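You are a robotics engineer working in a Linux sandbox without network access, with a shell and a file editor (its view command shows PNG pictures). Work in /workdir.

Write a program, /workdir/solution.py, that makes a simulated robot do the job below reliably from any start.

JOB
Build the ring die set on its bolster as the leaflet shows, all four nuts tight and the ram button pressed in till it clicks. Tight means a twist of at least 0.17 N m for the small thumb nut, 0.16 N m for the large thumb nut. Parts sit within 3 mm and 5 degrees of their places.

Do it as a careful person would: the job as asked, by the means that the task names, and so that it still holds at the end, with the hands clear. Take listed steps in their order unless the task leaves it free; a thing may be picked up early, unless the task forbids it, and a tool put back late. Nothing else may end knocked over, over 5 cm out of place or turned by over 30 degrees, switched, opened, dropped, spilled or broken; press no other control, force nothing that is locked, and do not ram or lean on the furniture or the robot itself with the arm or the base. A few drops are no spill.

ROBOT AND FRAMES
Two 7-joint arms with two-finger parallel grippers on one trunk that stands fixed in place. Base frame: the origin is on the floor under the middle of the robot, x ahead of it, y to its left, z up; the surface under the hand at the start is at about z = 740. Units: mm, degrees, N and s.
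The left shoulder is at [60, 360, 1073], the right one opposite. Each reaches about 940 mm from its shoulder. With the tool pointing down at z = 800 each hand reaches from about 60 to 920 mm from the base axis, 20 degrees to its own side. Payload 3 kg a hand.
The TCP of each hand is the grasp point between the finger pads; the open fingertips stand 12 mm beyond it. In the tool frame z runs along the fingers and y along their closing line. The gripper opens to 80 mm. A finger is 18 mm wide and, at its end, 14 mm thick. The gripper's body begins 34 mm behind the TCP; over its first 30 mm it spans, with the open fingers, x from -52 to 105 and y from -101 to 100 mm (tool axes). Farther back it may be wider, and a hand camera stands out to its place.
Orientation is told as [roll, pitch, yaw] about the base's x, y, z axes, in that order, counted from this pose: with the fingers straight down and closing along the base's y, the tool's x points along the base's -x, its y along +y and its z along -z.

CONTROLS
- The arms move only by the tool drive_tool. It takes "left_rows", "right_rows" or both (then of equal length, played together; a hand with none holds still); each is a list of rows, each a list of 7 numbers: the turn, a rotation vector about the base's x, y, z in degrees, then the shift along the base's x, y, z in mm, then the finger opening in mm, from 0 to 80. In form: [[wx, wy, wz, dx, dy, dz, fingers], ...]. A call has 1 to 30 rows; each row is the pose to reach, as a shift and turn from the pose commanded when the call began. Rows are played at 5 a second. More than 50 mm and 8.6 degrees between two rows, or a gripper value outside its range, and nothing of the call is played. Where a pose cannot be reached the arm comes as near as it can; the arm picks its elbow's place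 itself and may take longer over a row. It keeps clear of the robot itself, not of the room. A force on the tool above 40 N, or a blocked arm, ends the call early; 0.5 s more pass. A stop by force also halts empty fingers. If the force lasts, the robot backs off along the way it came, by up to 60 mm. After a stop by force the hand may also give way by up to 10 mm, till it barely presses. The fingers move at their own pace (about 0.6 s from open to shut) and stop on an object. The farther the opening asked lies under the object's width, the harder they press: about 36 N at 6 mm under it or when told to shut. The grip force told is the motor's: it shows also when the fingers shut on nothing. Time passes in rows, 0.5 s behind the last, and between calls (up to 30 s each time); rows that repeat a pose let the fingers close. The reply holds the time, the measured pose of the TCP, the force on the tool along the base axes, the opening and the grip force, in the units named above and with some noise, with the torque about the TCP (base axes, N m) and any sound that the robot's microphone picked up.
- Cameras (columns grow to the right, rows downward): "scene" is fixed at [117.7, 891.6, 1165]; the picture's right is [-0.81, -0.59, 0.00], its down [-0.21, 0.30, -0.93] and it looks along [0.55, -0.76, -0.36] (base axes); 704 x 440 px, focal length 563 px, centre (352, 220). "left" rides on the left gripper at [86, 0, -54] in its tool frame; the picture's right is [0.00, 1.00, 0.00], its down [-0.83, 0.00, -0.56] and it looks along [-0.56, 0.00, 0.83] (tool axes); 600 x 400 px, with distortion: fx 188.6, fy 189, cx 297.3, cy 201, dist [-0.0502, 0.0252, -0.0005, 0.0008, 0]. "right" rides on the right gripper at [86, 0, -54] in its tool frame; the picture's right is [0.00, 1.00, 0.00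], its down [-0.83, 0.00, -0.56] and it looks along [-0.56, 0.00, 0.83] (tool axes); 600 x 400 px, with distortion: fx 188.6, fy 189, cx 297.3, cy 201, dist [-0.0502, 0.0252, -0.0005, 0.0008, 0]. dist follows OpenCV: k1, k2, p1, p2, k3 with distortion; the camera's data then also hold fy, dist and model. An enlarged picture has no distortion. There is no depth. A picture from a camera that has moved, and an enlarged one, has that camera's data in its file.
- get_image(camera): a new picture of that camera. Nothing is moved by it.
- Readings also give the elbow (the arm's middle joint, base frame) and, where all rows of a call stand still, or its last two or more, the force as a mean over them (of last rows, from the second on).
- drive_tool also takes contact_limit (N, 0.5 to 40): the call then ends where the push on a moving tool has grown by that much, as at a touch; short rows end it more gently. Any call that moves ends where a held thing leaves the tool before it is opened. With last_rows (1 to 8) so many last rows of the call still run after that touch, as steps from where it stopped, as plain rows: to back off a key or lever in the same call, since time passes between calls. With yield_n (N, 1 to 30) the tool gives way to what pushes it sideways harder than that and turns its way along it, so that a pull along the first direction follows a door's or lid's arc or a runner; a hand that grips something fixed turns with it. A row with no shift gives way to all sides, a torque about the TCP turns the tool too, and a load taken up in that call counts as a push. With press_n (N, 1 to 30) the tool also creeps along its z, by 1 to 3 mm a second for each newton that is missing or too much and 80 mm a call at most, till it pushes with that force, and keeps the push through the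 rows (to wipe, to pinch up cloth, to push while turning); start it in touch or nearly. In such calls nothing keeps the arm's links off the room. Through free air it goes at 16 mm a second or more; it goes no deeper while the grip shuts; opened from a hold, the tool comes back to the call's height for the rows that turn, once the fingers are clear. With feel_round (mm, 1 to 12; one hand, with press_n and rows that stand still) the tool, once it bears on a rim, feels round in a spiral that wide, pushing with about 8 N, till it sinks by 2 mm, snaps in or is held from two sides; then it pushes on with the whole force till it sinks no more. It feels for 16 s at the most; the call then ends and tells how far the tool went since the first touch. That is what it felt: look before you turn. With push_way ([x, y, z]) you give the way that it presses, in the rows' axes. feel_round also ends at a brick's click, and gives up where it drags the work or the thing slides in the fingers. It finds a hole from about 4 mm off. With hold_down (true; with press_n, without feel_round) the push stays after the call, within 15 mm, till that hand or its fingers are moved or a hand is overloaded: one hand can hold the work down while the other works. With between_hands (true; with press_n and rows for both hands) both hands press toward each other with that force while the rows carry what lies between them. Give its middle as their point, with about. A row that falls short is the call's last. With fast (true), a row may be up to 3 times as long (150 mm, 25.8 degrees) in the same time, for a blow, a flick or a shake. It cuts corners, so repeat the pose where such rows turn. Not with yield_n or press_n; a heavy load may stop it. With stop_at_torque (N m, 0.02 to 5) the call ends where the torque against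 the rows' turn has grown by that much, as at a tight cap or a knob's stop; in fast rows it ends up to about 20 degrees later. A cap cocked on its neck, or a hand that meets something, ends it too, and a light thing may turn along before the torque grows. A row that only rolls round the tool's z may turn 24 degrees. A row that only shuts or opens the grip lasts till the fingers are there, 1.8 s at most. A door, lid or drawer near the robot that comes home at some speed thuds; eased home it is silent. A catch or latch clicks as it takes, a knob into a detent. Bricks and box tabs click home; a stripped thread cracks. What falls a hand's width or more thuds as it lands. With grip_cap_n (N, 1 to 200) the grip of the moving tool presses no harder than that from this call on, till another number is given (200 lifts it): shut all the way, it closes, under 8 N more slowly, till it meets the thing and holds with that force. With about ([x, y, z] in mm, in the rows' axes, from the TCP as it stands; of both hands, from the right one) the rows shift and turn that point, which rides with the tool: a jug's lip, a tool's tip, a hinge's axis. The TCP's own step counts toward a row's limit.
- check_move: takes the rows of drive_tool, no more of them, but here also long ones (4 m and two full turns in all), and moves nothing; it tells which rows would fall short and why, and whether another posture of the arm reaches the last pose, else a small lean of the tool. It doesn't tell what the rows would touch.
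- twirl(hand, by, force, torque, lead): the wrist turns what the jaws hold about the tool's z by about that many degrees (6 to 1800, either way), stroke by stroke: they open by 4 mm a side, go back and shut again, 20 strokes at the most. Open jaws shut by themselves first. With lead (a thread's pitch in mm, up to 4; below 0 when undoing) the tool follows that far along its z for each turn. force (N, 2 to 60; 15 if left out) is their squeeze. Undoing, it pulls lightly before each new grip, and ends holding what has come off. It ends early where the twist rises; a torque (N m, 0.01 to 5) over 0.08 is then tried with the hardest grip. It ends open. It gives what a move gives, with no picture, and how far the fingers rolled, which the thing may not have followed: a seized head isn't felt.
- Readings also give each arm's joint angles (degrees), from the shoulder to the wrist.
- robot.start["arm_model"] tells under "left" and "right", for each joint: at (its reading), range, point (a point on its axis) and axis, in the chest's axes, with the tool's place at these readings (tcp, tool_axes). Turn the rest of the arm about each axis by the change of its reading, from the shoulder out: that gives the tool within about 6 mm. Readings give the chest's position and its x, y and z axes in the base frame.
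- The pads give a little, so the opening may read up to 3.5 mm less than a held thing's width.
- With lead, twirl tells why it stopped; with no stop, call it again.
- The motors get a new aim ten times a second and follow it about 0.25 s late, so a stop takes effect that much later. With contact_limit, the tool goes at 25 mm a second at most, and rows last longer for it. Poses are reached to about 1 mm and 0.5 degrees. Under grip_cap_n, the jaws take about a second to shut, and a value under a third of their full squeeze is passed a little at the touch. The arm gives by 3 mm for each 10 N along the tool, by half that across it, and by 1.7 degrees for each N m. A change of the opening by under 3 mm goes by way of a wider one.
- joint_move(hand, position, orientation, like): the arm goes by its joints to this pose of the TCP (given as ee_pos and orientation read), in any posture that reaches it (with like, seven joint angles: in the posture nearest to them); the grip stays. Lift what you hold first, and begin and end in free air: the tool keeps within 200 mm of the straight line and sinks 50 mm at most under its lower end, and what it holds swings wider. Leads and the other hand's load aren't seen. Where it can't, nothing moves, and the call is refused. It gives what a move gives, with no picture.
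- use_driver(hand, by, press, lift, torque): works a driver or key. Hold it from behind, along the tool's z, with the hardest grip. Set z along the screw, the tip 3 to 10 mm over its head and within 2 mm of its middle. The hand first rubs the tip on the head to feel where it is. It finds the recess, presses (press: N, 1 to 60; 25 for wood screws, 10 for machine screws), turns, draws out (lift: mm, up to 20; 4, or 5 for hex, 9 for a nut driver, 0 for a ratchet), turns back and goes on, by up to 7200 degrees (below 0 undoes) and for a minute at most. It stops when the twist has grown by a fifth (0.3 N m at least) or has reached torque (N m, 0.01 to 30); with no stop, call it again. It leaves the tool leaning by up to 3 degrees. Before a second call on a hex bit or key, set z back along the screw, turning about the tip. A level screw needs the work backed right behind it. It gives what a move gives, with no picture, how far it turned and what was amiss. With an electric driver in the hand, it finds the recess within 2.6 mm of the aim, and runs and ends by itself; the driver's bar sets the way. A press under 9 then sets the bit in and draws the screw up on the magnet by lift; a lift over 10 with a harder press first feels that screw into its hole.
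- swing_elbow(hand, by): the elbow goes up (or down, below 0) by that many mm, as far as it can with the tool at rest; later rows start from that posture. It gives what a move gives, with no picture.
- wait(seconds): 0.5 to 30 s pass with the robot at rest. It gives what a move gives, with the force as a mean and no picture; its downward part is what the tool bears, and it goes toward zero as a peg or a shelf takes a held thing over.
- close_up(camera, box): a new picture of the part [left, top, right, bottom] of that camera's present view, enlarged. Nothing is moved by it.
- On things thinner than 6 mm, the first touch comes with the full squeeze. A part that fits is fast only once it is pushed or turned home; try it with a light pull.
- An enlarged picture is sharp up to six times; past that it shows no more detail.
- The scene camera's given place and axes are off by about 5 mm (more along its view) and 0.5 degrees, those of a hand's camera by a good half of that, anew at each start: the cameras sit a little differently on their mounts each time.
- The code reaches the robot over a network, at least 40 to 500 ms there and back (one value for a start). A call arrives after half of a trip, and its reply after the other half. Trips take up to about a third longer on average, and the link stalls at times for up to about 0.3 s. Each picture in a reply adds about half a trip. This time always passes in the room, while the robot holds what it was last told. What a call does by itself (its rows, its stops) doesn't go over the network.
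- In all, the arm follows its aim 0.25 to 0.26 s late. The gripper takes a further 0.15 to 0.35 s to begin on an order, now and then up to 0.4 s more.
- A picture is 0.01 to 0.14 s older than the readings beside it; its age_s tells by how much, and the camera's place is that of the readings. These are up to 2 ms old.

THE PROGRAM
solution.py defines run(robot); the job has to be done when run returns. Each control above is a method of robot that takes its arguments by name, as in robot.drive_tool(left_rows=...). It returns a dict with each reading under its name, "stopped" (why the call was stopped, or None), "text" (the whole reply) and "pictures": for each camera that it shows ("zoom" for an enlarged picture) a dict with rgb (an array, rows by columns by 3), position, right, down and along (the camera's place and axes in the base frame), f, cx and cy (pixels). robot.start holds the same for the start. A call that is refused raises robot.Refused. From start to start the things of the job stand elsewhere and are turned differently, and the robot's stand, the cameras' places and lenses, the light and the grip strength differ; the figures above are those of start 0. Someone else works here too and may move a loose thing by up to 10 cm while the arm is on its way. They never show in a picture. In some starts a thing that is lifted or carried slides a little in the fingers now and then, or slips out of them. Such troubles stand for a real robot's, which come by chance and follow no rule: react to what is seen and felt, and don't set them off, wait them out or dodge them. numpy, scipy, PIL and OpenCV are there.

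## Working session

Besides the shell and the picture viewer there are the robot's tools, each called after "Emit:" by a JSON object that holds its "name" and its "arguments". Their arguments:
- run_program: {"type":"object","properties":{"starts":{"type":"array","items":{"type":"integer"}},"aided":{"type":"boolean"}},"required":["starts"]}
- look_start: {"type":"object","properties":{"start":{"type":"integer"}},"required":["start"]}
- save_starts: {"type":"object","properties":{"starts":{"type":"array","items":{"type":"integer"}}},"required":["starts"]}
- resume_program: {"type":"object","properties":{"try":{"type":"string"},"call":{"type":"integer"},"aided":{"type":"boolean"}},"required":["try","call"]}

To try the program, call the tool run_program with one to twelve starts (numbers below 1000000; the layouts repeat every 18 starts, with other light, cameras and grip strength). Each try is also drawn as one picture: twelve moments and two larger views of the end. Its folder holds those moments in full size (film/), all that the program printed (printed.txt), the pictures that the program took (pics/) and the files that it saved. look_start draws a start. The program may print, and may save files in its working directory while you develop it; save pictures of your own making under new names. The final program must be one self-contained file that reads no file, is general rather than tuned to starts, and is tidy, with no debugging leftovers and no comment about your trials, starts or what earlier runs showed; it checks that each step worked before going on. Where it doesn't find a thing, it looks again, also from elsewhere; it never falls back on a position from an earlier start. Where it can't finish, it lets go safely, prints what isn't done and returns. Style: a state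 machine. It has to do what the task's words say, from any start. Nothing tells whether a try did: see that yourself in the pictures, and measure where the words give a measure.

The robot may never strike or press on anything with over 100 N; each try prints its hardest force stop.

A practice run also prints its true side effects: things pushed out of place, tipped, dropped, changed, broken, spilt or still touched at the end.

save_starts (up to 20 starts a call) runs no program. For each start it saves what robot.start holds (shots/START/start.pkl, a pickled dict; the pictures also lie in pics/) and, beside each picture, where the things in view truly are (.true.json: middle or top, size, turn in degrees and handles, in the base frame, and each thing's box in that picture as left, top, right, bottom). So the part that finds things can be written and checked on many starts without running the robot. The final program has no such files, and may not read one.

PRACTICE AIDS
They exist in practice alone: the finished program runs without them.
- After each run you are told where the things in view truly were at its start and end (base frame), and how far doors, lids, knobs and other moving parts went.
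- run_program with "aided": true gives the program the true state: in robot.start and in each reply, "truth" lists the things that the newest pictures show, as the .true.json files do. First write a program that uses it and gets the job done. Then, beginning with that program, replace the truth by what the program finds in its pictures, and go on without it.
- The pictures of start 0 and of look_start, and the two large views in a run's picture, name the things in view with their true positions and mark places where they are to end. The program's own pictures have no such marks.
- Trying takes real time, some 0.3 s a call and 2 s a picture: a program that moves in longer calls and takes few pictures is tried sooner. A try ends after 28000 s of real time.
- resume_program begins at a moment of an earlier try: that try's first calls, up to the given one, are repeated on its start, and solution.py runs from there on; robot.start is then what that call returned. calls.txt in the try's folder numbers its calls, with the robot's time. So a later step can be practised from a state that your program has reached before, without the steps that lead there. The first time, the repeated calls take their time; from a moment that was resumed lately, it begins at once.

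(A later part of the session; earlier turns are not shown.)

```bash
cd /workdir/dev; cat g_plan.py
```

```text
# ---------------------------------------------------------------- room for the hand

PALM = 34.0
FINGERTIP = 12.0
HALF_FINGER = 9.0
HAND = Shape([(0, 0, 32, -100, -62), (0, 0, 46, -160, -100), (0, 0, 55, -290, -160)],
             [(0, 0, 19, 101, -46, -PALM), (0, 0, 23, 101, -100, -46), (0, 0, 26, 45, -100, -55),
              (0, 0, 34, 101, -150, -100), (-41, 0, 11, 18, -79, -43), (42, 0, 13, 6, -100, -77),
              (67, 0, 13, 6, -90, -64), (93, 0, 17, 14, -81, -47)])
# The middle of the palm is left out: it comes close to the pin that a part is threaded on.
HAND_POINTS = np.array([p for p in HAND.surface(5) if np.linalg.norm(p - (0, 0, -PALM)) > 21])
FINGER_POINTS = Shape(boxes=[(0, 7, 9.5, 7, -PALM, FINGERTIP)]).surface(3.5)
FINGER_POINTS[:, 1] *= np.interp(FINGER_POINTS[:, 2], (-22, FINGERTIP), (26.4 / 14, 1))
WRIST_POINTS = Shape([(0, 0, 60, -60, 60)]).surface(15)
AMPLE = 25.0
HOVER = 60.0


@dataclass(eq=False)
class Reach:
    """A pose that an arm might take.  Hold is the pose of the part in the tool's frame."""
    cost: float
    arm: Arm
    tool: Pose
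    opening: float
    hold: Pose = None


def finger_shape(opening):
    return Shape(boxes=[(0, side * (opening / 2 + thick / 2), 10.5, thick / 2, z0, z1) for side in (1, -1)
                        for thick, z0, z1 in ((19, -2, FINGERTIP + 0.5), (26, -PALM, -2))])


def clearance(points, things):
    """Least distance from the points to the things; anything over AMPLE counts as AMPLE."""
    least, low, high = AMPLE, points.min(0) - AMPLE, points.max(0) + AMPLE
    for thing in things:
        first, last = thing.bounds()
        if (first < high).all() and (last > low).all():
            near = points[((points > first - AMPLE) & (points < last + AMPLE)).all(1)]
            least = thing.distance(near).min(initial=least)
    return least


def room(arm, tool, opening, things):
    """Clearance of the fingers and of the rest of the hand."""
    finger = FINGER_POINTS + Y * opening / 2
    wrist = arm.wrist(tool)
    forearm = [WRIST_POINTS + wrist + reach * unit(arm.shoulder - wrist) for reach in (0, 120, 240)]
    body = np.vstack([tool(HAND_POINTS), *forearm])
    return (clearance(tool(np.vstack([finger, finger * (1, -1, 1)])), things),
            min(clearance(body, things), body[:, 2].min() - BENCH))


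def ranked(reaches, things):
    """Yields those that are clear of the things, as is the way up, the best by cost and clearance first."""
    queue = sorted((reach.cost, n, False, reach) for n, reach in enumerate(reaches))
    while queue:
        cost, n, measured, reach = heapq.heappop(queue)
        if measured:
            yield replace(reach, cost=cost)
            continue
        fingers = body = AMPLE
        for rise in (0, 40, 80):
            fingers, body = np.minimum((fingers, body), room(reach.arm, reach.tool.shifted(rise * UP), reach.opening, things))
            if fingers < 1 or body < 2:
                break
        else:
            cramp = 0.1 * max(0, 12 - fingers) ** 2 + 0.1 * max(0, 18 - body) ** 2
            heapq.heappush(queue, (cost + cramp, n, True, reach))


def within_reach(arm, tools, opening, hold=None, cost=0.0, rise=HOVER):
    """Reaches for those of the tool poses that the arm can come down to, dearer where they strain it."""
    for tool in tools:
        if arm.reaches(tool) and arm.reaches(tool.shifted(rise * UP)):
            strain = (0.01 * abs(arm.yaw(tool) - arm.yaw(arm.aim)) + 0.1 * max(0, abs(arm.wrist_turn(tool)) - 120)
                      + 0.5 * max(0, arm.stretch(tool) - 700))
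            yield Reach(cost + strain, arm, tool, opening, hold)


def spun(tool, about, step):
    """The tool pose turned all the way round the upright through a point."""
    return [tool.turned(UP * yaw, about) for yaw in np.arange(0, 360, step)]


def plan_route(arm, goal, opening, things, load, lowest):
    """Via points of a clear way to the goal, or None.  Load: points of what is held, in the tool's frame."""
    hanging = np.vstack([FINGER_POINTS, HAND_POINTS, load])

    def clear_by(tool):
        own = min(room(arm, tool, opening, things))
        return min(own, clearance(tool(load), things)) if len(load) else own

    def via(tool, level, pull=0):
        short = BENCH + level - tool(hanging)[:, 2].min()
        return tool.shifted(UP * max(0.0, short) - pull * unit((tool.p - arm.shoulder) * (1, 1, 0)))

    def apart(tool, other):
        return np.linalg.norm((tool.p - other.p)[:2]) + turn_between(tool, other)

    start = arm.aim
    ends = [(tool, clear_by(tool) - 1.5) for tool in (start, goal)]
    ways = sorted(itertools.product(range(lowest, 400, 40), (0, 80, 160)), key=sum)
    for margin, (level, pull) in itertools.product((18, 8, 2), [(0, 0)] * int(apart(start, goal) < 20) + ways):
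        pulled = [via(tool, level, pull) for tool in (start, goal) if pull and arm.stretch(tool) > 560]
        goals = [start]
        for tool in (via(start, level), *pulled, via(goal, level), goal):
            if np.linalg.norm(tool.p - goals[-1].p) > 1 or tool is goal:
                goals.append(tool)
        poses = arm.route(*goals[1:], step=15)
        if all(250 < arm.stretch(tool) < max(720, arm.stretch(start) + 1) for tool in poses) and all(
                clear_by(tool) >= min([margin] + [have + max(0, apart(tool, end) - 5) / 3 for end, have in ends])
                for tool in poses):
            return goals[1:]
    return None


# ---------------------------------------------------------------- ways to hold a part

# For each lean of the tool: the way up in its frame, and the lowest level that keeps the hand off the bench.
LEANS = np.arange(-60, 66)
LEANT_UP = np.array([leant_tool(0, lean).R[2] for lean in LEANS])
LEANT_LOWEST = np.maximum(5 - (LEANT_UP @ HAND_POINTS.T).min(1), 0.5 - (LEANT_UP @ FINGER_POINTS.T).min(1))


def overhang(tool, direction):
    """How far the fingertips stand out from the grasp point in a direction."""
    return FINGERTIP * (tool.axis @ direction) + HALF_FINGER * abs(tool.R[:, 0] @ direction)


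def grasp_pose(part, yaw, lean=0.0, shift=0.0):
    """Tool pose on a part that rests any way up.  The fingers' closing line is level."""
    shape, pose, tool = part.shape, part.pose, leant_tool(yaw, lean)
    if abs(tool.R[:, 1] @ pose.axis) > 0.5:
        height = shape.height / 2
    elif pose.tilt > 120:
        height = np.mean(max(shape.cylinders, key=lambda cylinder: cylinder[2])[3:])
    else:
        height = part.kind.grip_floor + overhang(tool, -pose.axis)
    place = pose(height * UP) - turn(UP * yaw) @ X * shift
    place[2] = max(place[2], pose(shape.skin)[:, 2].min() + 1.5 + overhang(tool, -UP))
    return tool.shifted(place)


def held_width(shape, hold):
    """The width that the fingers close on."""
    points = hold(shape.skin)
    between = (np.abs(points[:, 0]) < HALF_FINGER) & (points[:, 2] < FINGERTIP)
    return 2 * np.abs(points[between, 1]).max(initial=0)


def grasps(arms, part, tool):
    """The reaches for a grasp and for its likes round the part.  Arms: what each arm costs."""
    hold = tool.inverse() @ part.pose
    width = held_width(part.shape, hold)
    if part.pose.tilt > 1:
        width = max(width, 2 * part.shape.radius)
    step = 360 if part.lying else 180 if part.shape.boxes else 7.5
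    if width + 10 < WIDE_OPEN:
        tools = spun(tool, part.pose.p, step)
        for arm, cost in arms.items():
            yield from within_reach(arm, tools, width + 10, hold, cost)


def upright_grasp(part):
    """The grasp with which a standing part goes into its seat."""
    return grasp_pose(part, heading(part.pose.R[:, 0]), shift=part.kind.grip_shift)


def moving_grasps(arms, part):
    """All the reaches with which a part can be moved elsewhere, the cheaper the nearer it gets to standing."""
    kind, shape = part.kind, part.shape
    ends = [part, part.reversed()] if part.lying and kind.reversible else [part]
    ways = [(0, shift) for shift in ((0, 36, -36) if shape.boxes else (0,))]
    if part.lying:
        ways = list(itertools.product((0, 180), range(-48, 49, 8)))
        if abs(part.pose.tilt - 90) < 10:
            ways += [(90, 0), (270, 0)]
    for end, (quarter, shift), lean in itertools.product(ends, ways, range(-50, 51, 5)):
        tool = grasp_pose(end, heading(end.pose.axis if part.lying else end.pose.R[:, 0]) + quarter, lean, shift)
        hold = tool.inverse() @ end.pose
        if part.lying and shift and not 0 < hold.inverse().p[2] < shape.height:
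            continue
        if tool(HAND_POINTS)[:, 2].min() > BENCH + 2 and HAND.distance(hold(shape.skin)).min() > 2:
            cost = righting(kind, hold)[0] + 0.1 * abs(lean) + 0.1 * abs(shift)
            yield from grasps(dict.fromkeys(arms, cost), end, tool)


def righting(kind, hold):
    """(cost, tool, tilt at rest) of the best way to put a held part down at the origin so that it stands."""
    levels = -(LEANT_UP @ hold(kind.shape.skin).T).min(1)
    tilts = np.degrees(np.arccos(np.clip(LEANT_UP @ hold.axis, -1, 1))).round().astype(int)
    rests = ndimage.maximum_filter1d(kind.shape.settles, 9)[tilts]
    drops = np.maximum(0, LEANT_LOWEST - levels)
    costs = rests / 2 + 0.3 * np.abs(tilts - rests) + 2 * drops + 0.05 * np.abs(LEANS)
    n = np.argmin(costs)
    tool = kind.shape.grounded(leant_tool(0, LEANS[n]).R @ hold.R) @ hold.inverse()
    return costs[n], tool.shifted(drops[n] * UP), rests[n]


def presses(arm, place):
    """The reaches in which the shut fingertips touch a place from above, upright or leaning outward."""
    tips = [(x, y, FINGERTIP) for x in (-HALF_FINGER, HALF_FINGER) for y in (-14, 14)]
    leans = [(0, 0), *itertools.product((15, 25, 35), (0, 30, -30, 60, -60))]
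    for (lean, aside), yaw in itertools.product(leans, range(0, 360, 15)):
        tool = tool_pose((0, 0, 0), arm.bearing(place) + yaw, turn(UP * (arm.bearing(place) + aside)) @ Y * -lean)
        corners = tool(tips)
        touch = corners[corners[:, 2] < corners[:, 2].min() + 0.5].mean(0)
        yield from within_reach(arm, [tool.shifted(place - touch)], SHUT, cost=0.2 * lean + 0.01 * abs(aside))


def slide_path(press, part, arms, things):
    """Shifts that lead a flat part over the bench, clear of the things, to where it is easy to grip, or None."""
    paths, visited = deque([[np.zeros(3)]]), {(0, 0, 0)}
    while paths and len(paths[0]) < 20:
        path = paths.popleft()
        there = replace(part, pose=part.pose.shifted(path[-1]))
        pick = next(ranked(grasps(dict.fromkeys(arms, 0), there, upright_grasp(there)), things), None)
        if pick and pick.cost < 8:
            return path
        for step in sorted(itertools.product((0, -15, 15), (0, -15, 15), [0]), key=np.linalg.norm):
            shift = path[-1] + step
            if tuple(shift) not in visited:
                visited.add(tuple(shift))
                tool = press.tool.shifted(shift)
                if (clearance(part.pose(part.shape.skin) + shift, things) > 5 and press.arm.reaches(tool)
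                        and min(room(press.arm, tool, SHUT, things)) > 3):
                    paths.append(path + [shift])
    return None
```

```bash
cd /workdir/dev; sed -n 1,330p h_job.py
```

```text
# ---------------------------------------------------------------- the job

class State(Enum):
    SURVEY = auto()     # find the bolster, the leaflet and the parts
    CHOOSE = auto()     # take up the leaflet's next step
    SEARCH = auto()     # look for parts that are not where they were
    LOCATE = auto()     # go above the part and look at it
    SLIDE = auto()      # draw a flat part out of a place where it cannot be gripped
    GRASP = auto()      # grip and lift it
    SET_DOWN = auto()   # stand it on a free spot, to grip it anew
    CARRY = auto()      # bring it above its seat and see how it sits in the fingers
    INSERT = auto()     # lower it into its seat
    TIGHTEN = auto()    # run a nut down and measure its twist
    RELEASE = auto()    # let go and rise
    CHECK = auto()      # look whether it is in its seat
    RETAKE = auto()     # grip it again where it hangs on its pin
    PRESS = auto()      # press the button in
    GIVE_UP = auto()    # let go safely
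    FINISH = auto()     # take the hands away
    DONE = auto()


SURVEY_BOX = (150, 30, 450, 230)
NEAR, WIDE = 65.0, 200.0    # radii of the searches round a place
MOST_TRIES = 30             # of searching, approaching, carrying and checking, for one part
MOST_SURVEYS = 3            # of the whole bench, for one part
DETOUR = 15.0               # cost of putting a part down on the way
TIGHT = 0.21                # N m, a margin over what either nut needs


class Job:
    def __init__(self, robot):
        self.robot = robot
        self.left, self.right = self.arms = Arm(robot, "left"), Arm(robot, "right")
        self.bolster = self.free_area = None
        self.fixtures, self.loose, self.built = [], [], []
        self.todo = [(kind, at) for kind in LEAFLET_ORDER for at in kind.seats]
        self.arm = self.right
        self.part = self.pick = self.hold = self.hold_seen = None
        self.direct = self.fastened = False
        self.searches, self.missed = [], []
        self.tries = self.surveys = 0

    def run(self):
        state = State.SURVEY
        while state is not State.DONE:
            try:
                self.count_try(state)
                state = getattr(self, state.name.lower() + "_state")()
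            except Slipped:
                state = self.after_slip()
            except FellShort as shortfall:
                self.missed += shortfall.args
                self.tries += 3
            except (Trouble, self.robot.Refused) as trouble:
                print("Cannot go on:", trouble)
                log("TROUBLE", state, trouble)  #D
                state = State.GIVE_UP

    def count_try(self, state):
        self.tries += state in (State.SEARCH, State.LOCATE, State.CARRY, State.CHECK)
        if self.tries > MOST_TRIES and state not in (State.GIVE_UP, State.FINISH):
            raise Trouble(f"too many tries at the {self.kind.name}")

    def after_slip(self):
        print(f"The {self.kind.name} slipped out of the fingers.")
        log("SLIP", self.kind.name, self.arm.pose.p, self.arm.pose.level)  #D
        self.hold = None
        self.search_round(self.arm.pose.p)
        return State.CHECK if np.linalg.norm((self.arm.pose.p - self.seat.p)[:2]) < 50 else State.CHOOSE

    # ---- what is where

    @property
    def kind(self):
        return self.todo[0][0]

    @property
    def seat(self):
        kind, at = self.todo[0]
        return self.bolster @ Pose((*at, kind.level), turn(UP * kind.yaw))

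    def things(self, but=None):
        return [thing for thing in self.fixtures + self.built + self.loose if thing is not but]

    def lacking(self):
        return Counter([HOLDER] + [kind for kind, _ in self.todo]) - Counter(thing.kind for thing in self.loose)

    def has_heard(self, *sounds):
        """Whether one of the sounds has come since the part was lowered into its seat."""
        return any(sound in arm.heard for sound in sounds for arm in self.arms)

    def search_round(self, place):
        self.searches = [(np.r_[place[:2], BENCH + 10], radius) for radius in (NEAR, WIDE)]

    def lose_sight_of(self, part):
        self.loose.remove(part)
        self.search_round(part.middle)
        return State.CHOOSE

    # ---- moving and looking

    def move(self, arm, goal, opening=None):
        """Takes a tool to the goal, with the other arm out of the way."""
        for other in self.arms:
            if other is not arm and np.linalg.norm(other.aim.p - other.home.p) > 20:
                self.travel(other, other.home)
        self.travel(arm, goal, opening)

    def travel(self, arm, goal, opening=None):
        """Goes by a clear way; if something stops the hand, once more by a higher one."""
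        held = self.hold is not None and arm is self.arm
        load = self.hold(self.kind.shape.skin) if held else np.zeros((0, 3))
        for lowest in (62, 200):
            goals = plan_route(arm, goal, max(arm.gap, opening or 0), self.things(), load, lowest)
            if goals and not arm.go(*goals, opening=opening, step=18 if held else 45):
                log("at", arm.side, arm.pose.p, arm.joints)  #D
                if not arm.is_at(goal, 7):
                    log("SHORT", arm.pose.p - goal.p, turn_between(arm.pose, goal), arm.joints)  #D
                    raise FellShort(goal)
                return
            log("TRAVEL", goals and arm.reply["text"][:400])  #D
        raise Trouble(f"no clear way for the {arm.side} hand")

    def survey_views(self):
        """Pictures of the whole bench, each time from a different direction."""
        yaw = (0, 30, -30)[self.surveys % 3]
        self.surveys += 1
        views = []
        for arm in self.arms:
            for x, lean, order in ((440, 0, 1), (590, 0, -1), (760, 6, 1)):
                for y in (500, 300, 100)[::order]:
                    tool = tool_pose((x, y * arm.sign, BENCH + SURVEY_LEVEL), yaw, -lean * Y)
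                    if arm.reaches(tool):
                        self.move(arm, tool, WIDE_OPEN)
                        views.append(arm.picture(SURVEY_BOX))
        return views

    def bolster_views(self, arm):
        middle = self.bolster((0, 0, 50))
        views = []
        for distance, yaw, lean in ((330, 0, 0), (250, 65, 0), (300, 35, 20), (300, -35, 20), (250, -65, 0)):
            tools = (arm.facing(middle, distance, arm.bearing(middle) + yaw, lean + more) for more in (0, 10, 20))
            if tool := next(filter(arm.reaches, tools), None):
                self.move(arm, tool)
                views.append(arm.look(self.bolster(BOLSTER.surface(30))))
        return views

    def view_of(self, points, distance, earlier):
        """A picture of the points from a direction unlike those of the earlier views, or None."""
        middle, things, choices = points.mean(0), self.things(), []
        for arm, far, lean, yaw in itertools.product(self.arms, (0, 70), (0, 15, 30, 45), range(0, 360, 20)):
            tool = arm.facing(middle, distance + far, yaw, lean)
            if arm.reaches(tool):
                eye = tool(arm.mount.p)
                alike = sum(max(0, 45 - angle_between(eye - middle, view.camera.p - middle)) for view in earlier)
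                hidden = sum(thing.hides(eye, middle[None])[0] for thing in things if thing.tall)
                cost = 0.15 * lean + far / 15 + 4 * (arm is not self.arm) + 0.4 * alike + 20 * hidden
                choices += within_reach(arm, [tool], WIDE_OPEN, cost=cost, rise=0)
        if not (choice := self.best(choices)):
            return None
        self.arm = choice.arm
        self.move(self.arm, choice.tool, WIDE_OPEN)
        return self.arm.look(points)

    def look_at(self, part):
        around = circle_points(*part.middle[:2], part.shape.radius + 25, part.middle[2], 10)[0]
        return self.arm.look(np.vstack([around, part.pose(part.shape.skin) + 10 * UP]))

    def seen_in_hand(self, expected):
        """The held part's pose in the tool's frame as the camera sees it, or None."""
        points = (self.arm.pose @ expected)(self.kind.shape.skin)
        view = self.arm.look(np.vstack([points + 6 * UP, points - 22 * UP]))
        keep("in hand", self, view)  #D
        return find_in_hand(view, self.kind.shape, expected, self.things(but=self.part))

    # ---- planning

    def best(self, reaches, but=None, tries=25):
        """The best reach that is clear and that the robot can take, or None.  Those like a failed one come last."""
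        def failures(tool):
            return sum(np.linalg.norm((tool.p - other.p)[:2]) < 15 and turn_between(tool, other) < 20
                       for other in self.missed)

        choices = ranked((replace(reach, cost=reach.cost + 20 * failures(reach.tool)) for reach in reaches),
                         self.things(but))
        return next((reach for reach in itertools.islice(choices, tries) if reach.arm.confirms(reach.tool)), None)

    def release_pose(self, hold):
        """Where the part is let go: in its seat, or as low as the palm can come down over the pin."""
        lowest = self.kind.entry + 3.5 - PALM - hold.inverse().p[2] if self.kind.shape.cylinders else 0
        return self.seat.shifted(UP * max(0.0, lowest - self.kind.level))

    def best_setting(self, arm, hold):
        """The reach that brings the part, held as given, to where it is let go, or None."""
        shape, place = self.kind.shape, self.release_pose(hold)
        tools = spun(place @ hold.inverse(), place.p, 180 if shape.boxes else 5)
        return self.best(within_reach(arm, tools, held_width(shape, hold) + 6, hold, rise=self.rise_over(place)))

    def rise_over(self, place):
        return self.kind.entry + 10 - place.level

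    def placers(self):
        """The arms that can bring the part to its seat, with what each costs more than the best."""
        seated = Thing(self.kind.shape, self.seat, self.kind)
        hold = upright_grasp(seated).inverse() @ seated.pose
        costs = {arm: setting.cost + 2 * (arm is not self.arm)
                 for arm in self.arms if (setting := self.best_setting(arm, hold))}
        if not costs:
            raise Trouble(f"the seat of the {self.kind.name} cannot be reached")
        return {arm: cost - min(costs.values()) for arm, cost in costs.items()}

    def plan_pick(self):
        """Chooses a grasp that serves for the seat or, failing that, one to stand the part elsewhere."""
        part = self.part
        self.pick = self.best(grasps(self.placers(), part, upright_grasp(part)), part) if part.pose.tilt < 1 else None
        self.direct = self.pick is not None
        if not self.direct or self.pick.cost > DETOUR:
            other = self.best(moving_grasps(self.arms, part), part)
            if other and (not self.direct or other.cost + DETOUR < self.pick.cost):
                self.pick, self.direct = other, False

    def free_spot(self):
        """The reach that puts the held part down where there is room to take it up again."""
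        arm, shape, things, placers = self.arm, self.kind.shape, self.things(), self.placers()
        _, tool, rest = righting(self.kind, self.hold)
        spots = np.array(list(itertools.product(*(np.arange(*span, 20) for span in self.free_area.T), [BENCH + 5])))
        free = np.min([thing.distance(spots) for thing in things], 0) - shape.radius
        stretch = np.linalg.norm((spots - arm.shoulder)[:, :2], axis=1)
        costs = (np.linalg.norm(spots - arm.aim.p, axis=1) / 40 + (np.abs(stretch - 500) / 60) ** 2
                 - np.minimum(free, 100) / 4)
        for spot in [spots[n] * (1, 1, 0) for n in np.argsort(costs) if free[n] > 5]:
            standing_there = Thing(shape, standing(*spot[:2]), self.kind)
            if not rest and not any(grasps(placers, standing_there, upright_grasp(standing_there))):
                continue
            tools = spun(tool.shifted(spot), spot, 15)
            choice = self.best(within_reach(arm, tools, held_width(shape, self.hold) + 10, self.hold), tries=6)
            if choice:
                return choice
        raise Trouble(f"no free spot for the {self.kind.name}")

    # ---- states: finding

    def survey_state(self):
        views = self.survey_views()
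        self.bolster, support = find_bolster(views)
        if support < 0.3:
            if self.surveys == MOST_SURVEYS:
                raise Trouble("the bolster is not to be seen")
            return State.SURVEY
        self.fixtures = [Thing(BOLSTER, self.bolster)]
        close = self.bolster_views(self.right)
        self.move(self.left, tool_pose(self.bolster((-150, 0, SURVEY_LEVEL)), 0, -30 * Y))
        ahead = self.left.picture((75, 0, 525, 300))
        close += self.bolster_views(self.left)
        self.arm = self.left
        self.bolster = calibrate(close, BOLSTER, self.bolster)
        self.fixtures = [Thing(BOLSTER, self.bolster)]
        leaflet, support = find_leaflet(views + [ahead], self.bolster)
        if support > SEEN:
            self.fixtures += [Thing(LEAFLET, leaflet), Thing(LEAFLET_FOOT, leaflet @ LEAFLET_STAND.inverse())]
        self.loose = find_parts(Grid(views, *WORK_AREA, 1.6), self.lacking(), self.fixtures, fallen=False)
        log("bolster", self.bolster.p, "leaflet", leaflet.p, support, "found", len(self.loose), min(t.score for t in self.loose))  #D
        places = np.array([thing.pose.p[:2] for thing in self.fixtures[:1] + self.loose])
        self.free_area = np.array([places.min(0), places.max(0)])
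        return State.CHOOSE

    def choose_state(self):
        if not self.todo:
            return State.FINISH
        candidates = [thing for thing in self.loose if thing.kind is self.kind]
        if not candidates or (self.searches and self.lacking()):
            return State.SEARCH
        self.searches = []
        self.part = min(candidates, key=lambda thing: np.linalg.norm(thing.pose.p - self.seat.p))
        log("==", self.kind.name, self.part.pose.p[:2], "tilt", self.part.pose.tilt, "t", self.arm.reply["time"])  #D
        return State.LOCATE

    def search_state(self):
        """What a wide search turns up only counts once a near one has borne it out."""
        if self.searches:
            place, radius = self.searches.pop(0)
            rim, views = circle_points(*place[:2], radius, place[2], 20)[0], []
            for _ in range(2 if radius == NEAR else 3):
                views += filter(None, [self.view_of(rim, 90 + 1.2 * radius, views)])
            if not views:
                return State.CHOOSE
            grid = Grid(views, place[:2] - radius - 30, place[:2] + radius + 30, 0.8 if radius == NEAR else 1.4)
            for view in views: keep("search", self, view)  #D
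        elif self.surveys < MOST_SURVEYS:
            place, radius = self.bolster.p, np.inf
            grid = Grid(self.survey_views(), *WORK_AREA, 1.6)
        else:
            raise Trouble(f"the {self.kind.name} is not to be seen")
        for thing in [thing for thing in self.loose if np.linalg.norm(thing.middle - place) < radius]:
            if has_gone(grid.views, thing, self.things(but=thing)):
                log("GONE", thing.kind.name, thing.pose.p)  #D
                self.loose.remove(thing)
        wanted = self.lacking()
        if radius == NEAR:
            found = [thing for thing in find_parts(grid, wanted, self.things(), fallen=True)
                     if thing.score > SURE or not self.missed]
            self.loose += [replace(thing, views=grid.views) for thing in found]
        else:
            found = find_parts(grid, wanted + wanted, self.things(), fallen=True)
            self.searches[:0] = [(thing.middle, NEAR) for thing in found]
        log("SEARCH", place[:2], radius, len(grid.views), [k.name for k in wanted], *[x for t in found for x in (t.kind.name, t.middle, t.pose.tilt, t.score)])  #D
        return State.CHOOSE

    # ---- states: taking

    def locate_state(self):
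        self.plan_pick()
        if not self.pick:
            return State.SLIDE
        part, pick = self.part, self.pick
        arm = self.arm = pick.arm
        self.move(arm, pick.tool.shifted(HOVER * UP), pick.opening + 30)
        view = self.look_at(part)
        keep("hover", self, view)  #D
        others = self.things(but=part)
        seen = rate([view], part, others)
        log("hover", arm.side, "direct", self.direct, "cost", pick.cost, "yaw", arm.yaw(pick.tool), "lean", 180 - pick.tool.tilt, "score", seen.score, seen.pose.p - part.pose.p, "room", room(arm, pick.tool, pick.opening, others))  #D
        if seen.score < SEEN:
            return self.lose_sight_of(part)
        if part.views and not part.kind.reversible:
            part.views = [*part.views, view]
            other_way = rate(part.views, seen.reversed(), others)
```

```bash
cd /workdir/dev; sed -n 331,620p h_job.py; cat z_dev.py
```

```text
            if other_way.score > rate(part.views, seen, others).score + 0.03:
                log("REVERSED", other_way.score)  #D
                part.pose = other_way.pose
                return State.LOCATE
        pick.tool = seen.pose @ part.pose.inverse() @ pick.tool
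        part.pose = seen.pose
        return State.GRASP

    def slide_state(self):
        part, others = self.part, self.things(but=self.part)
        top = part.pose(UP * part.shape.height)
        flat = part.pose.tilt < 1 and part.shape.height < 0.7 * part.shape.radius
        press = flat and self.best((reach for arm in self.arms for reach in presses(arm, top)), part)
        path = press and slide_path(press, part, self.arms, others)
        if not path:
            raise Trouble(f"the {self.kind.name} cannot be gripped where it is")
        arm = self.arm = press.arm
        log("slide path", arm.side, 180 - press.tool.tilt, press.cost, len(path), path[-1])  #D
        self.move(arm, press.tool.shifted(HOVER * UP), WIDE_OPEN / 2)
        if rate([self.look_at(part)], part, others).score < SEEN:
            return self.lose_sight_of(part)
        arm.set_fingers(SHUT)
        arm.go(press.tool.shifted(12 * UP), step=15)
        arm.go(press.tool.shifted(-4 * UP), step=4, contact_limit=4)
        arm.drive([arm.aim] * 5 + arm.route(*map(arm.aim.shifted, path), step=8), press_n=8, push_way=[0, 0, -1])
        arm.lose_track()
        log("slid", arm.pose.p - press.tool.p, arm.force, arm.reply["stopped"])  #D
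        arm.rise(HOVER, step=10)
        part.pose = part.pose.shifted(path[-1])
        return self.lose_sight_of(part)

    def grip(self):
        """Comes down on the part as planned and shuts the fingers.  Tells whether they hold it."""
        arm, pick = self.arm, self.pick
        arm.go(pick.tool.shifted(32 * UP), opening=pick.opening, step=25)
        stopped = arm.go(pick.tool, step=5, contact_limit=6)
        if stopped: log("GRIP STOP", arm.reply["text"][:300])  #D
        if not stopped and arm.is_at(pick.tool, 4):
            arm.set_fingers(SHUT)
            log("gripped", arm.gap, held_width(self.kind.shape, pick.hold), "F", arm.force, "miss", arm.pose.p - pick.tool.p)  #D
            if abs(arm.gap - held_width(self.kind.shape, pick.hold) + 0.8) < 3:
                # The fingers centre the part on their closing line, so only the other misses stay.
                miss = pick.tool.inverse() @ arm.pose
                self.hold = Pose(miss.p * (1, 0, 1), turn(turn_vector(miss.R) * Y)).inverse() @ pick.hold
                self.hold_seen = self.seen_in_hand(self.hold) or self.hold
                return True
            arm.set_fingers(pick.opening)
        self.missed.append(pick.tool)
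        arm.rise(HOVER)
        return False

    def grasp_state(self):
        if not self.grip():
            return self.lose_sight_of(self.part)
        self.loose.remove(self.part)
        self.arm.rise(25, step=8)
        if self.arm.reply["stopped"]: log("LIFT STOP", self.arm.reply["stopped"])  #D
        return State.CARRY if self.direct else State.SET_DOWN

    def follow_slide(self):
        """Sees whether the part has slid in the fingers since it was last seen there.  Tells whether it has."""
        if self.arm.gap < held_width(self.kind.shape, self.hold) / 2:
            raise Slipped
        if not (seen := self.seen_in_hand(self.hold_seen)):
            return False
        slide, middle = seen @ self.hold_seen.inverse(), self.hold(self.kind.shape.middle)
        swing = turn_vector(slide.R)[1]
        log("slide", slide(middle) - middle, turn_vector(slide.R))  #D
        if np.linalg.norm(slide(middle) - middle) < 0.8 and abs(swing) < 2:
            return False
        log("SLID", slide(middle) - middle, swing)  #D
        self.hold = self.hold.turned(swing * Y, middle).shifted((slide(middle) - middle) * (1, 0, 1))
        self.hold_seen = seen
        return True

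    def put_down(self):
        """Stands the held part on a free spot.  Returns its pose as it is let go."""
        arm, spot = self.arm, self.free_spot()
        log("spot", spot.tool.p, "yaw", arm.yaw(spot.tool), "lean", 180 - spot.tool.tilt, "tilt", (spot.tool @ self.hold).tilt, "cost", spot.cost)  #D
        self.move(arm, spot.tool.shifted(30 * UP))
        arm.go(spot.tool.shifted(-2 * UP), step=4, contact_limit=4)
        log("put down", arm.reply["stopped"] and "touch", arm.pose.p - spot.tool.p, arm.force)  #D
        pose, self.hold = arm.pose @ self.hold, None
        arm.drive([arm.aim] * 6, spot.opening)
        arm.rise(HOVER, step=10)
        return pose

    def set_down_state(self):
        self.follow_slide()
        pose = self.put_down()
        if pose.tilt < 1 and not self.part.views:
            self.loose.append(Thing(self.kind.shape, standing(*pose.p[:2], yaw=heading(pose.R[:, 0])), self.kind))
        else:
            self.search_round(pose(self.kind.shape.middle))
        return State.CHOOSE

    # ---- states: building

    def carry_state(self):
        arm = self.arm
        for _ in range(3):
            self.pick = self.best_setting(arm, self.hold)
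            if not self.pick:
                return State.SET_DOWN
            self.move(arm, self.pick.tool.shifted(UP * self.rise_over(self.pick.tool @ self.hold)))
            log("carried", arm.gap, "yaw", arm.yaw(self.pick.tool), "room", room(arm, self.pick.tool, self.pick.opening, self.things()))  #D
            if not self.follow_slide():
                return State.INSERT
        return State.SET_DOWN

    def insert_state(self):
        arm, kind, tool = self.arm, self.kind, self.pick.tool
        level = (tool @ self.hold).level
        goal = tool.shifted(-3 * UP * (level < kind.level + 0.5))
        self.left.heard = self.right.heard = ""
        low_enough = kind.entry - 3 if kind.pitch or kind is BUTTON else level + 1.8
        for _ in range(4):
            stopped = arm.drive(arm.route(goal, step=4), contact_limit=8)
            log("lowered", stopped and stopped[:20], "off", (arm.pose @ self.hold).p - (tool @ self.hold).p, "level", (arm.pose @ self.hold).level, "F", arm.force)  #D
            if (arm.pose @ self.hold).level < low_enough:
                return State.TIGHTEN if kind.pitch else State.RELEASE
            arm.press(9, feel_round=3)
            log("felt", arm.reply["stopped"], "off", (arm.pose @ self.hold).p - (tool @ self.hold).p, "F", arm.force)  #D
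            if np.linalg.norm((arm.pose.p - tool.p)[:2]) > 3.5:
                break
            goal = goal.shifted((arm.pose.p - goal.p) * (1, 1, 0))
        log("STUCK")  #D
        arm.rise(self.rise_over(arm.pose @ self.hold), step=5)
        return State.CARRY if self.follow_slide() else State.SET_DOWN

    def free_arc(self, on_nut):
        """The range of yaw, round the present one, that the hand can sweep on the nut."""
        arm, now = self.arm, self.arm.yaw(self.arm.aim)

        def clear(yaw):
            tools = [on_nut(yaw, level) for level in (self.kind.level, self.kind.entry - 3)]
            return abs(arm.wrist_turn(tools[0])) < 130 and all(
                min(room(arm, tool, self.pick.opening, self.things())) > 0.5 for tool in tools)

        low, high = (now + way * len(list(itertools.takewhile(clear, now + way * np.arange(1, 136))))
                     for way in (-1, 1))
        low = max(low, min(now - 67, high - 135))
        return low, min(high, low + 135)

    def tighten_state(self):
        """Runs the nut down in light strokes; as soon as it is due or resists, tries it with the hardest grip."""
        arm, kind = self.arm, self.kind
        level, width = (arm.pose @ self.hold).level, held_width(kind.shape, self.hold)
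        grip, loose = width - 2.5, width + 5.5
        self.hold = None

        def on_nut(yaw, at_level):
            return grasp_pose(Thing(kind.shape, standing(*self.seat.p[:2], max(at_level, kind.level)), kind), yaw)

        low, high = self.free_arc(on_nut)
        log("arc", low, high, "from", level)  #D
        if high - low < 15:
            raise Trouble(f"no room to turn the {kind.name}")
        strokes = max(1, round(130 / (high - low)))
        while not self.fastened and level > kind.level - 4:
            here, back, forth = (on_nut(yaw, level) for yaw in (arm.yaw(arm.aim), high, low))
            stopped = arm.drive([arm.aim, here] + ([back, back, forth, forth] * strokes)[:-1],
                                [loose, loose] + ([loose, grip, grip, loose] * strokes)[:-1], stop_at_torque=0.3)
            level -= strokes * (high - low) / 360 * kind.pitch
            log("strokes", level, "twist", arm.twist, "F", arm.force, arm.gap, stopped and stopped[:90], "t", arm.reply["time"])  #D
            if stopped or arm.twist > 0.09 or level < kind.level - 0.5:
                yaws = np.arange(high - 1, max(low + 0.9, high - 40), -2)
                twist = self.firm_twist([on_nut(yaw, level) for yaw in yaws], loose)
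                self.fastened = twist > TIGHT
                if self.fastened:
                    print(f"The {kind.name} stands a twist of {twist:.2f} N m.")
                elif twist > TIGHT / 2:
                    grip = SHUT
        return State.RELEASE

    def firm_twist(self, tools, loose):
        """Turns the nut step by step through the tool poses till it is tight.  Returns the most that it stood."""
        arm, twists, most = self.arm, [0.0, 0.0], 0.0
        arm.drive([arm.aim, tools[0], tools[0], tools[0]], [loose, loose, loose, SHUT])
        for tool in tools[1:]:
            arm.drive([tool] * 2)
            twists.append(arm.twist)
            most = max(most, np.mean(twists[-3:]))
            if most > TIGHT:
                break
        log("TIGHT" if most > TIGHT else "not tight", np.array(twists[2:]), arm.force, "grip", arm.reply[arm.side + "_finger_force"])  #D
        return most

    def release_state(self):
        arm = self.arm
        self.hold = None
        arm.set_fingers(self.pick.opening)
        arm.rise(max(35, self.kind.entry + 20 - arm.aim.level))
        if arm.reply["stopped"]: log("RISE STOP", arm.reply["stopped"])  #D
        arm.drive([arm.aim] * 2, self.pick.opening + 24)
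        return State.CHECK

    def check_state(self):
        kind, seat = self.kind, self.seat
        skin = seat(kind.shape.skin)
        points = np.vstack([skin - 6 * UP, skin + UP * (kind.entry + 4 - kind.level)])
        views = [self.arm.look(points)]
        seen = find_on_pin(views, kind, seat, self.things())
        while (seen.score < SURE or seen.pose.level > kind.level + 2.2) and len(views) < 3 and (
                view := self.view_of(points, 190, views)):
            log("CHECK AGAIN", seen.score, seen.pose.p - seat.p)  #D
            views.append(view)
            seen = find_on_pin(views, kind, seat, self.things())
            if kind is BUTTON and seen.score > SURE:
                break
        for view in views: keep("placed", self, view)  #D
        log("placed", seen.score, seen.pose.p - seat.p, self.arm.heard)  #D
        if seen.score < SEEN:
            self.fastened = False
            self.searches = self.searches or [(np.r_[seat.p[:2], BENCH + 10], WIDE)]
            return State.CHOOSE
        self.part, self.searches = seen, []
        if kind is BUTTON and not self.has_heard("click", "snap"):
            return State.PRESS
        if seen.pose.level > kind.level + 2.2 or (kind.pitch and not self.fastened):
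            return State.RETAKE
        if self.has_heard("crack"):
            raise Trouble(f"the {kind.name} has cracked")
        self.built.append(Thing(kind.shape, seat, kind))
        del self.todo[0]
        self.fastened, self.missed, self.tries, self.surveys = False, [], 0, 0
        return State.CHOOSE

    def retake_state(self):
        log("RETAKE", self.part.pose.level)  #D
        self.pick = self.best(grasps(self.placers(), self.part, upright_grasp(self.part)))
        if not self.pick or self.pick.tool.level + PALM < self.kind.entry + 2:
            raise Trouble(f"the {self.kind.name} hangs above its seat")
        self.arm, self.fastened = self.pick.arm, False
        self.pick.opening -= 4
        self.move(self.arm, self.pick.tool.shifted(HOVER * UP), self.pick.opening)
        if not self.grip():
            return State.CHECK
        self.pick.tool = self.pick.tool.shifted(self.release_pose(self.hold).p - self.part.pose.p)
        return State.INSERT

    def press_state(self):
        top = self.part.pose(UP * (BUTTON.shape.height + FINGERTIP))
        choice = self.best(reach for arm in self.arms for reach in within_reach(
            arm, spun(tool_pose(top), top, 15), SHUT, cost=3 * (arm is not self.arm)))
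        if not choice:
            raise Trouble("no room to press the button")
        arm = self.arm = choice.arm
        self.move(arm, choice.tool.shifted(25 * UP))
        arm.set_fingers(SHUT)
        arm.go(choice.tool.shifted(-4 * UP), step=4, contact_limit=4)
        log("touch", arm.pose.p - top, arm.force, arm.reply["stopped"])  #D
        for force in (12, 20, 30):
            if not self.has_heard("click", "snap"):
                arm.press(force, rows=10)
                log("press", force, arm.pose.p - top, arm.force, arm.reply["stopped"], arm.heard)  #D
        arm.rise(40, step=10)
        arm.set_fingers(WIDE_OPEN)
        self.tries += MOST_TRIES // 3 * (not self.has_heard("click", "snap"))
        return State.CHECK

    # ---- states: ending

    def give_up_state(self):
        with suppress(Trouble, Slipped, FellShort, self.robot.Refused):
            if self.hold is not None:
                self.put_down()
        self.hold = None
        with suppress(Slipped, self.robot.Refused):
            self.arm.set_fingers(max(self.arm.gap + 8, self.arm.opening))
        return State.FINISH

    def finish_state(self):
        for arm in (self.arm, *self.arms):
            with suppress(Trouble, Slipped, FellShort, self.robot.Refused):
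                self.travel(arm, arm.home)
        names = ", ".join(kind.name for kind, _ in self.todo)
        print(f"Not done: {names}." if self.todo else "The ring die set is built.")
        log("END", names, self.arm.reply["time"])  #D
        return State.DONE


def run(robot):
    job = Job(robot)  #D
    try: job.run()  #D
    finally: dump(job)  #D
    return  #D
    Job(robot).run()


import pickle
KEPT = []
def log(*a):
    def f(x):
        if isinstance(x, (float, np.floating)): return f"{x:.2f}".rstrip('0').rstrip('.')
        if isinstance(x, (np.ndarray, tuple)): return "[" + " ".join(f"{v:.1f}" if abs(v) >= 1 else f"{v:.2f}" for v in np.ravel(x)) + "]"
        return str(x).replace("\n", " | ")
    LINES.append(" ".join(map(f, a)))
    open("log.txt", "a").write(LINES[-1] + "\n")
LINES = []
def keep(tag, job, v):
    P = lambda p: p and (p.p, p.R)
    KEPT.append(dict(tag=tag, line=len(LINES), kind=job.todo and job.kind.name, loose=[(t.kind.name, P(t.pose)) for t in job.loose], fixtures=[P(t.pose) for t in job.fixtures], jpg=cv2.imencode(".png", v.rgb)[1], f=v.focal, centre=v.centre, camera=P(v.camera), tool=P(v.tool),
        hold=P(job.hold), seat=job.todo and P(job.seat), part=job.part and P(job.part.pose), gap=v.arm.gap, side=v.arm.side, built=[(t.kind.name, P(t.pose)) for t in job.built], bolster=P(job.bolster)))
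    return v
def dump(job):
    pickle.dump(KEPT, open("kept.pkl", "wb"))
KEYS = set()
def noted(arm, reply):
    new = {k for k in reply if k not in KEYS and not k.startswith("stopped")}
    if new and KEYS and "time" in KEYS and not all(k.startswith(("left", "right")) for k in new): log("KEYS", {k: str(reply[k])[:200] for k in new if k != "pictures"})
    KEYS.update(new)
    for line in reply.get("text", "").split("\n"):
        if line.startswith("heard"): log("SOUND", line)
```

```bash
cd /workdir/dev; cat t6.py t7.py kv.py ed.py r lib.py; sh build.sh; ls ../runs | tail -20; nproc; free -g
```

```text
# dry run of the state machine with a perfect fake robot and no vision
import lib
from lib import *
np.set_printoptions(suppress=True,linewidth=200,precision=1)
class Refused(Exception): pass
class Fake:
    Refused=Refused
    def __init__(s,k):
        s.start=pickle.load(open(f'../shots/{k}/start.pkl','rb'));s.r={k:v for k,v in s.start.items() if k!='pictures'};s.rows=0;s.calls=0
        s.P={a:Pose(s.r[a+'_ee_pos'],Rotation.from_euler('xyz',s.r[a+'_orientation'],degrees=True).as_matrix()@FINGERS_DOWN) for a in('left','right')}
    def check_move(s,**k): return dict(text='every row is in reach')
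    def drive_tool(s,left_rows=None,right_rows=None,**o):
        a='left' if left_rows else 'right';rows=left_rows or right_rows;assert 1<=len(rows)<=30;P0=last=s.P[a];s.rows+=len(rows);s.calls+=1
        for r in rows:
            P=Pose(P0.p+r[3:6],turn(r[:3])@P0.R);sw=turn_vector(P.R@last.R.T);d=np.linalg.norm(P.p-last.p)
            assert d<=50 and 0<=r[6]<=80 and (np.linalg.norm(sw)<=8.6 or np.linalg.norm(sw)<=24 and d<.1 and np.linalg.norm(np.cross(sw,P.axis))<.1),(sw,d);last=P
        j=s.job;stopped=None
        if 'contact_limit' in o and j.hold is not None and j.direct and j.kind.pitch: P=P.shifted(UP*(j.kind.level+5.5-(P@j.hold).level))
        s.P[a]=P;s.r[a+'_ee_pos']=P.p;s.r[a+'_orientation']=Rotation.from_matrix(P.R@FINGERS_DOWN).as_euler('xyz',degrees=True)
        g=rows[-1][6];s.r[a+'_finger_gap']=g if g>0 or not j.pick or j.pick.hold is None else held_width(j.kind.shape,j.pick.hold)-.8
        s.r[a+'_moment']=[0,0,.3*(g==0)];s.r['time']+=len(rows)*.2+.7;s.r['stopped']=stopped;s.r['heard']='snap' if 'contact_limit' in o else ''
        return dict(s.r)
class DV:
    def __init__(s,a): s.camera=a.pose@a.mount
Arm.look=lambda a,p:DV(a)
lib.rate=lambda v,g,o:replace(g,score=.8)
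lib.find_on_pin=lambda v,k,s,o:Thing(k.shape,s,k,.8)
lib.keep=lambda *a:None
VERB=os.environ.get('V')
def log(*a):
    if VERB: print(*[np.round(x,1) if isinstance(x,(np.ndarray,float,tuple)) else x for x in a])
    elif a[0]=='hover' and (not a[3] or a[5]>12): print(f'[{J[0].kind.name} {a[1][0]} direct {a[3]} cost {a[5]:.0f} lean {a[9]:.0f} room {a[-1][0]:.0f},{a[-1][1]:.0f}]',end=' ')
    elif a[0]=='spot': print(f'[spot {a[1][:2].round()} lean {a[5]:.0f} tilt {a[7]:.0f}]',end=' ')
    elif a[0]=='slide path': print('[slide',a[1],round(a[2]),a[5],']',end=' ')
    elif a[0] in('TRAVEL','TROUBLE'): print('!!!',J[0].kind.name,a,end=' ')
    elif a[0]=='arc' and (a[2]-a[1]<24 or J[0].kind is LARGE_NUT and a[2]-a[1]<130): print('arc',round(a[2]-a[1]),end=' ')
lib.log=log;lib.print=lambda *a:None;J=[None]
class Dry(Job):
    def seen_in_hand(s,e): return e
    def put_down(s):
        hold=s.hold;arm=s.arm;d=arm.drive;box=[]
        def spy(poses,openings=None,**k):
            if len(poses)==6 and openings is not None: box.append(arm.pose@hold)
            return d(poses,openings,**k)
        arm.drive=spy;place=Job.put_down(s);del arm.drive;P=box[0];sh=s.kind.shape;t=sh.settles[round(P.tilt)]
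        yaw=heading(P.R[:,0]) if sh.boxes else heading(P.axis)
        s.next=Thing(sh,Pose((*place(sh.middle)[:2],0),turn(UP*yaw))@sh.grounded(turn(Y*t)),s.kind);return place
    def lose_sight_of(s,p):
        s.next=p;return Job.lose_sight_of(s,p)
    def search_state(s):
        if getattr(s,'next',None) is None: raise Trouble('lacking')
        s.view_of(circle_points(*s.next.middle[:2],NEAR,750,20)[0],170,[]);s.loose.append(s.next);s.next=None;return State.CHOOSE
    def survey_state(s): return State.CHOOSE
def setup(k):
    R=Fake(k);L=pickle.load(open(f'lay{k}.pkl','rb'));job=J[0]=R.job=Dry(R)
    job.bolster=Pose(*L['bol']);leaflet=Pose(*L['leaflet'])
    job.fixtures=[Thing(BOLSTER,job.bolster),Thing(LEAFLET,leaflet),Thing(LEAFLET_FOOT,leaflet@LEAFLET_STAND.inverse())]
    K={q.name:q for q in LEAFLET_ORDER+[HOLDER]}
    job.loose=[Thing(K[n].shape,Pose(p,R_),K[n]) for n,p,R_ in L['parts']]
    if k==17 and len(job.loose)<20: job.loose.append(Thing(ROD.shape,standing(959,-308),ROD))
    places=np.array([t.pose.p[:2] for t in job.fixtures[:1]+job.loose]);job.free_area=np.array([places.min(0),places.max(0)])
    return job,R
if __name__=='__main__':
  for k in map(int,sys.argv[1:]):
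    job,R=setup(k);t0=time.time();print('L',k,end=' ')
    if os.environ.get('FALL'):
        rng=np.random.default_rng(k)
        for t in job.loose:
            if t.shape.cylinders and t.kind is not BUTTON and rng.random()<.35:
                rest=t.kind.rests[rng.integers(1,len(t.kind.rests))];t.pose=Pose((*t.pose.p[:2],0),turn(UP*rng.uniform(0,360)))@rest
    job.run()
    print('| left',len(job.todo),'calls',R.calls,'t',round(R.r['time']),'cpu',round(time.time()-t0),flush=True)
# Monte Carlo: can a part that fell on or near the bolster be planned for?
from t6 import *
import copy
seed=int(sys.argv[1]);N=int(sys.argv[2]);rng=np.random.default_rng(seed);res=Counter();t0=time.time()
for i in range(N):
    k=rng.integers(18);job,R=setup(k);n=rng.integers(19)
    for _ in range(n):
        part=next(t for t in job.loose if t.kind is job.kind);job.loose.remove(part);job.built.append(Thing(job.kind.shape,job.seat,job.kind));del job.todo[0]
    kind=job.kind;job.loose.remove(next(t for t in job.loose if t.kind is kind));known=job.things()
    tops=[(round(t.pose.level+t.shape.boxes[0][5]),t) for t in known if t.shape.boxes and t.pose.tilt<5]
    for _ in range(200):
        rest=kind.rests[rng.integers(len(kind.rests))];xy=job.seat.p[:2]+rng.normal(0,65,2)
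        level=max([0]+[l for l,t in tops if t.distance(np.array([[*xy,BENCH+l-1]]))[0]<0])
        part=Thing(kind.shape,Pose((*xy,level),turn(UP*rng.uniform(0,360)))@rest,kind)
        if min(t.distance(part.pose(part.shape.skin)).min() for t in known)>-0.7 and not any(part.overlaps(t) for t in known): break
    else: continue
    job.loose.append(part);job.part=part;t1=time.time()
    job.plan_pick();how='grasp' if job.pick else None
    if not how:
        try: job.slide_state();how='slide'
        except Trouble as e: how='FAIL'
    res[how]+=1
    if how!='grasp': print(i,how,'L',k,kind.name,'rel',job.bolster.inverse()(part.middle),'floor',level,'tilt',round(part.pose.tilt),'head',round(heading(part.pose.axis if part.lying else part.pose.R[:,0])),'%.0fs'%(time.time()-t1),flush=True)
    if how=='FAIL': pickle.dump((k,n,part.pose.p,part.pose.R),open(f'/tmp/fail_{seed}_{i}.pkl','wb'))
print(res,time.time()-t0)
from lib import *
np.set_printoptions(suppress=True,linewidth=200,precision=2)
K={q.name:q for q in LEAFLET_ORDER+[HOLDER]}
class KV(View):
    def __init__(s,d):
        s.d=d;s.rgb=cv2.imdecode(d['jpg'],1);s.focal=d['f'];s.centre=d['centre'];s._c=Pose(*d['camera']);s._t=Pose(*d['tool'])
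        s.tones=100*np.log(cv2.GaussianBlur(s.rgb.astype(np.float32),(0,0),0.8)+40)
        s.tag=d['tag'];s.kind=K.get(d['kind']) if d['kind'] else None;s.gap=d['gap'];s.fingers=Thing(finger_shape(s.gap),s._t)
        for n in('hold','seat','part','bolster'): setattr(s,n,Pose(*d[n]) if d.get(n) else None)
    camera=property(lambda s:s._c);tool=property(lambda s:s._t)
def kept(run): return [KV(d) for d in pickle.load(open(f'/workdir/runs/{run}/kept.pkl','rb'))]
def label(im,t):
    im=im.copy();cv2.putText(im,t,(4,16),0,.55,(255,255,0),1,cv2.LINE_AA);return im
def edit(name,*pairs):
    p=f'/workdir/dev/{name}.py';s=open(p).read()
    for a,b in zip(pairs[::2],pairs[1::2]):
        if isinstance(a,tuple):
            assert s.count(a[0])==1,(a[0],s.count(a[0]));i=s.index(a[0]);j=s.index(a[1],i);s=s[:i]+b+s[j:]
        else:
            assert s.count(a)==1,(a,s.count(a));s=s.replace(a,b)
    open(p,'w').write(s)
#!/bin/sh
# run a scratch script with dev on the path
cd /workdir/dev; OMP_NUM_THREADS=1 PYTHONPATH=$PYTHONPATH:/workdir/dev exec python3 -u "$@"
# dev-only helpers
import pickle,json,glob,time,sys,os
sys.path.insert(0,'/workdir/dev')
def source(*names): return ''.join(open(f'/workdir/dev/{n}.py').read() for n in names)
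exec(source('a_head','b_shape','c_vision','d_arm','e_parts','f_find','g_plan','h_job','z_dev'))
def sheet(ims,out,cols=3,scale=1):
    ims=[cv2.resize(i,None,fx=scale,fy=scale,interpolation=cv2.INTER_AREA) if scale!=1 else i for i in ims]
    h=max(i.shape[0] for i in ims);w=max(i.shape[1] for i in ims);rows=-(-len(ims)//cols);S=np.zeros((rows*h,cols*w,3),np.uint8)
    for j,i in enumerate(ims): S[j//cols*h:j//cols*h+i.shape[0],j%cols*w:j%cols*w+i.shape[1]]=i
    cv2.imwrite(out,S[...,::-1])
def load(k):
    d=pickle.load(open(sorted(glob.glob(f'/workdir/runs/01[12]_start{k}/data.pkl'))[-1],'rb'))
    class R: start=d['start']
    arms={s:Arm(R,s) for s in('left','right')}
    V={}
    for tag,side,p,r in d['log']:
        arms[side].note(r);v=View(p,arms[side]);v.reply=r;V.setdefault(tag,[]).append(v)
    return arms,V,Pose(*d['bol'])
def truth(k):
    T={}
    for c in ['scene','left','right']:
        for t in json.load(open(f'/workdir/shots/{k%18}/pics/000_{c}.true.json'))['things']:
            T[(t['name'],tuple(t['centre']))]=t
    return list(T.values())
def draw(v,items,k=1,colour=(0,255,255)):
    im=cv2.resize(v.rgb,None,fx=k,fy=k,interpolation=cv2.INTER_CUBIC) if k!=1 else v.rgb.copy()
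    for sh,pose in items:
        P,_=sh.edges(pose.inverse()(v.camera.p),np.linalg.norm(pose.p-v.camera.p)/v.focal*4/k)
        for u in (v.project(pose(P))+.5)*k-.5:
            if abs(u).max()<1e4: cv2.circle(im,(int(round(u[0])),int(round(u[1]))),0,colour,1)
    return im
012_start16
012_start17
013_start0
013_start1
013_start3
014_start1
015_start1
016_start1
017_start1
018_start11
018_start6
019_start180
019_start181
019_start183
019_start185
019_start186
019_start191
019_start193
019_start197
020_start181
2
               total        used        free      shared  buff/cache   available
Mem:               3           0           3           0           0           3
Swap:              0           0           0
```

```bash
cd /workdir/dev; (./r t6.py 13 17 5 > /tmp/o1.txt 2>&1 &) ; ./r t6.py 6 0 11 > /tmp/o2.txt 2>&1; sleep 20; cat /tmp/o1.txt /tmp/o2.txt; ls /tmp/fail_* | wc -l
```

```text
L 13 [core rod r direct False cost 5 lean 35 room 25,23] [spot [ 581. -158.] lean 35 tilt 0] [die spring r direct False cost 2 lean 15 room 25,25] [spot [521. -58.] lean 15 tilt 0] [stop collar r direct False cost 14 lean 30 room 25,13] [spot [ 541. -118.] lean 30 tilt 0] [upper punch r direct False cost 0 lean 0 room 25,25] [spot [ 581. -238.] lean 0 tilt 0] [ram button r direct False cost 9 lean 0 room 3,25] [spot [ 581. -238.] lean 0 tilt 0] | left 0 calls 369 t 1023 cpu 66
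L 17 [core rod r direct False cost 15 lean 45 room 25,18] [spot [ 596. -321.] lean 45 tilt 0] [lower punch r direct False cost 2 lean 10 room 25,25] [spot [ 576. -301.] lean 10 tilt 0] | left 0 calls 341 t 951 cpu 79
L 5 [slide left 25 [-30.  15.   0.] ] | left 0 calls 323 t 902 cpu 75
L 6 [slide right 35 [-60. -30.   0.] ] [large thumb nut l direct False cost 29 lean 30 room 25,5] [spot [598. 364.] lean 30 tilt 0] | left 0 calls 333 t 921 cpu 65
L 0 | left 0 calls 320 t 895 cpu 61
L 11 [slide left 0 [ -45. -135.    0.] ] [guide bush r direct False cost 5 lean 25 room 25,18] [spot [ 592. -382.] lean 25 tilt 0] [large thumb nut l direct False cost 17 lean 25 room 16,10] [spot [612. 338.] lean 25 tilt 0] | left 0 calls 343 t 954 cpu 91
30
```

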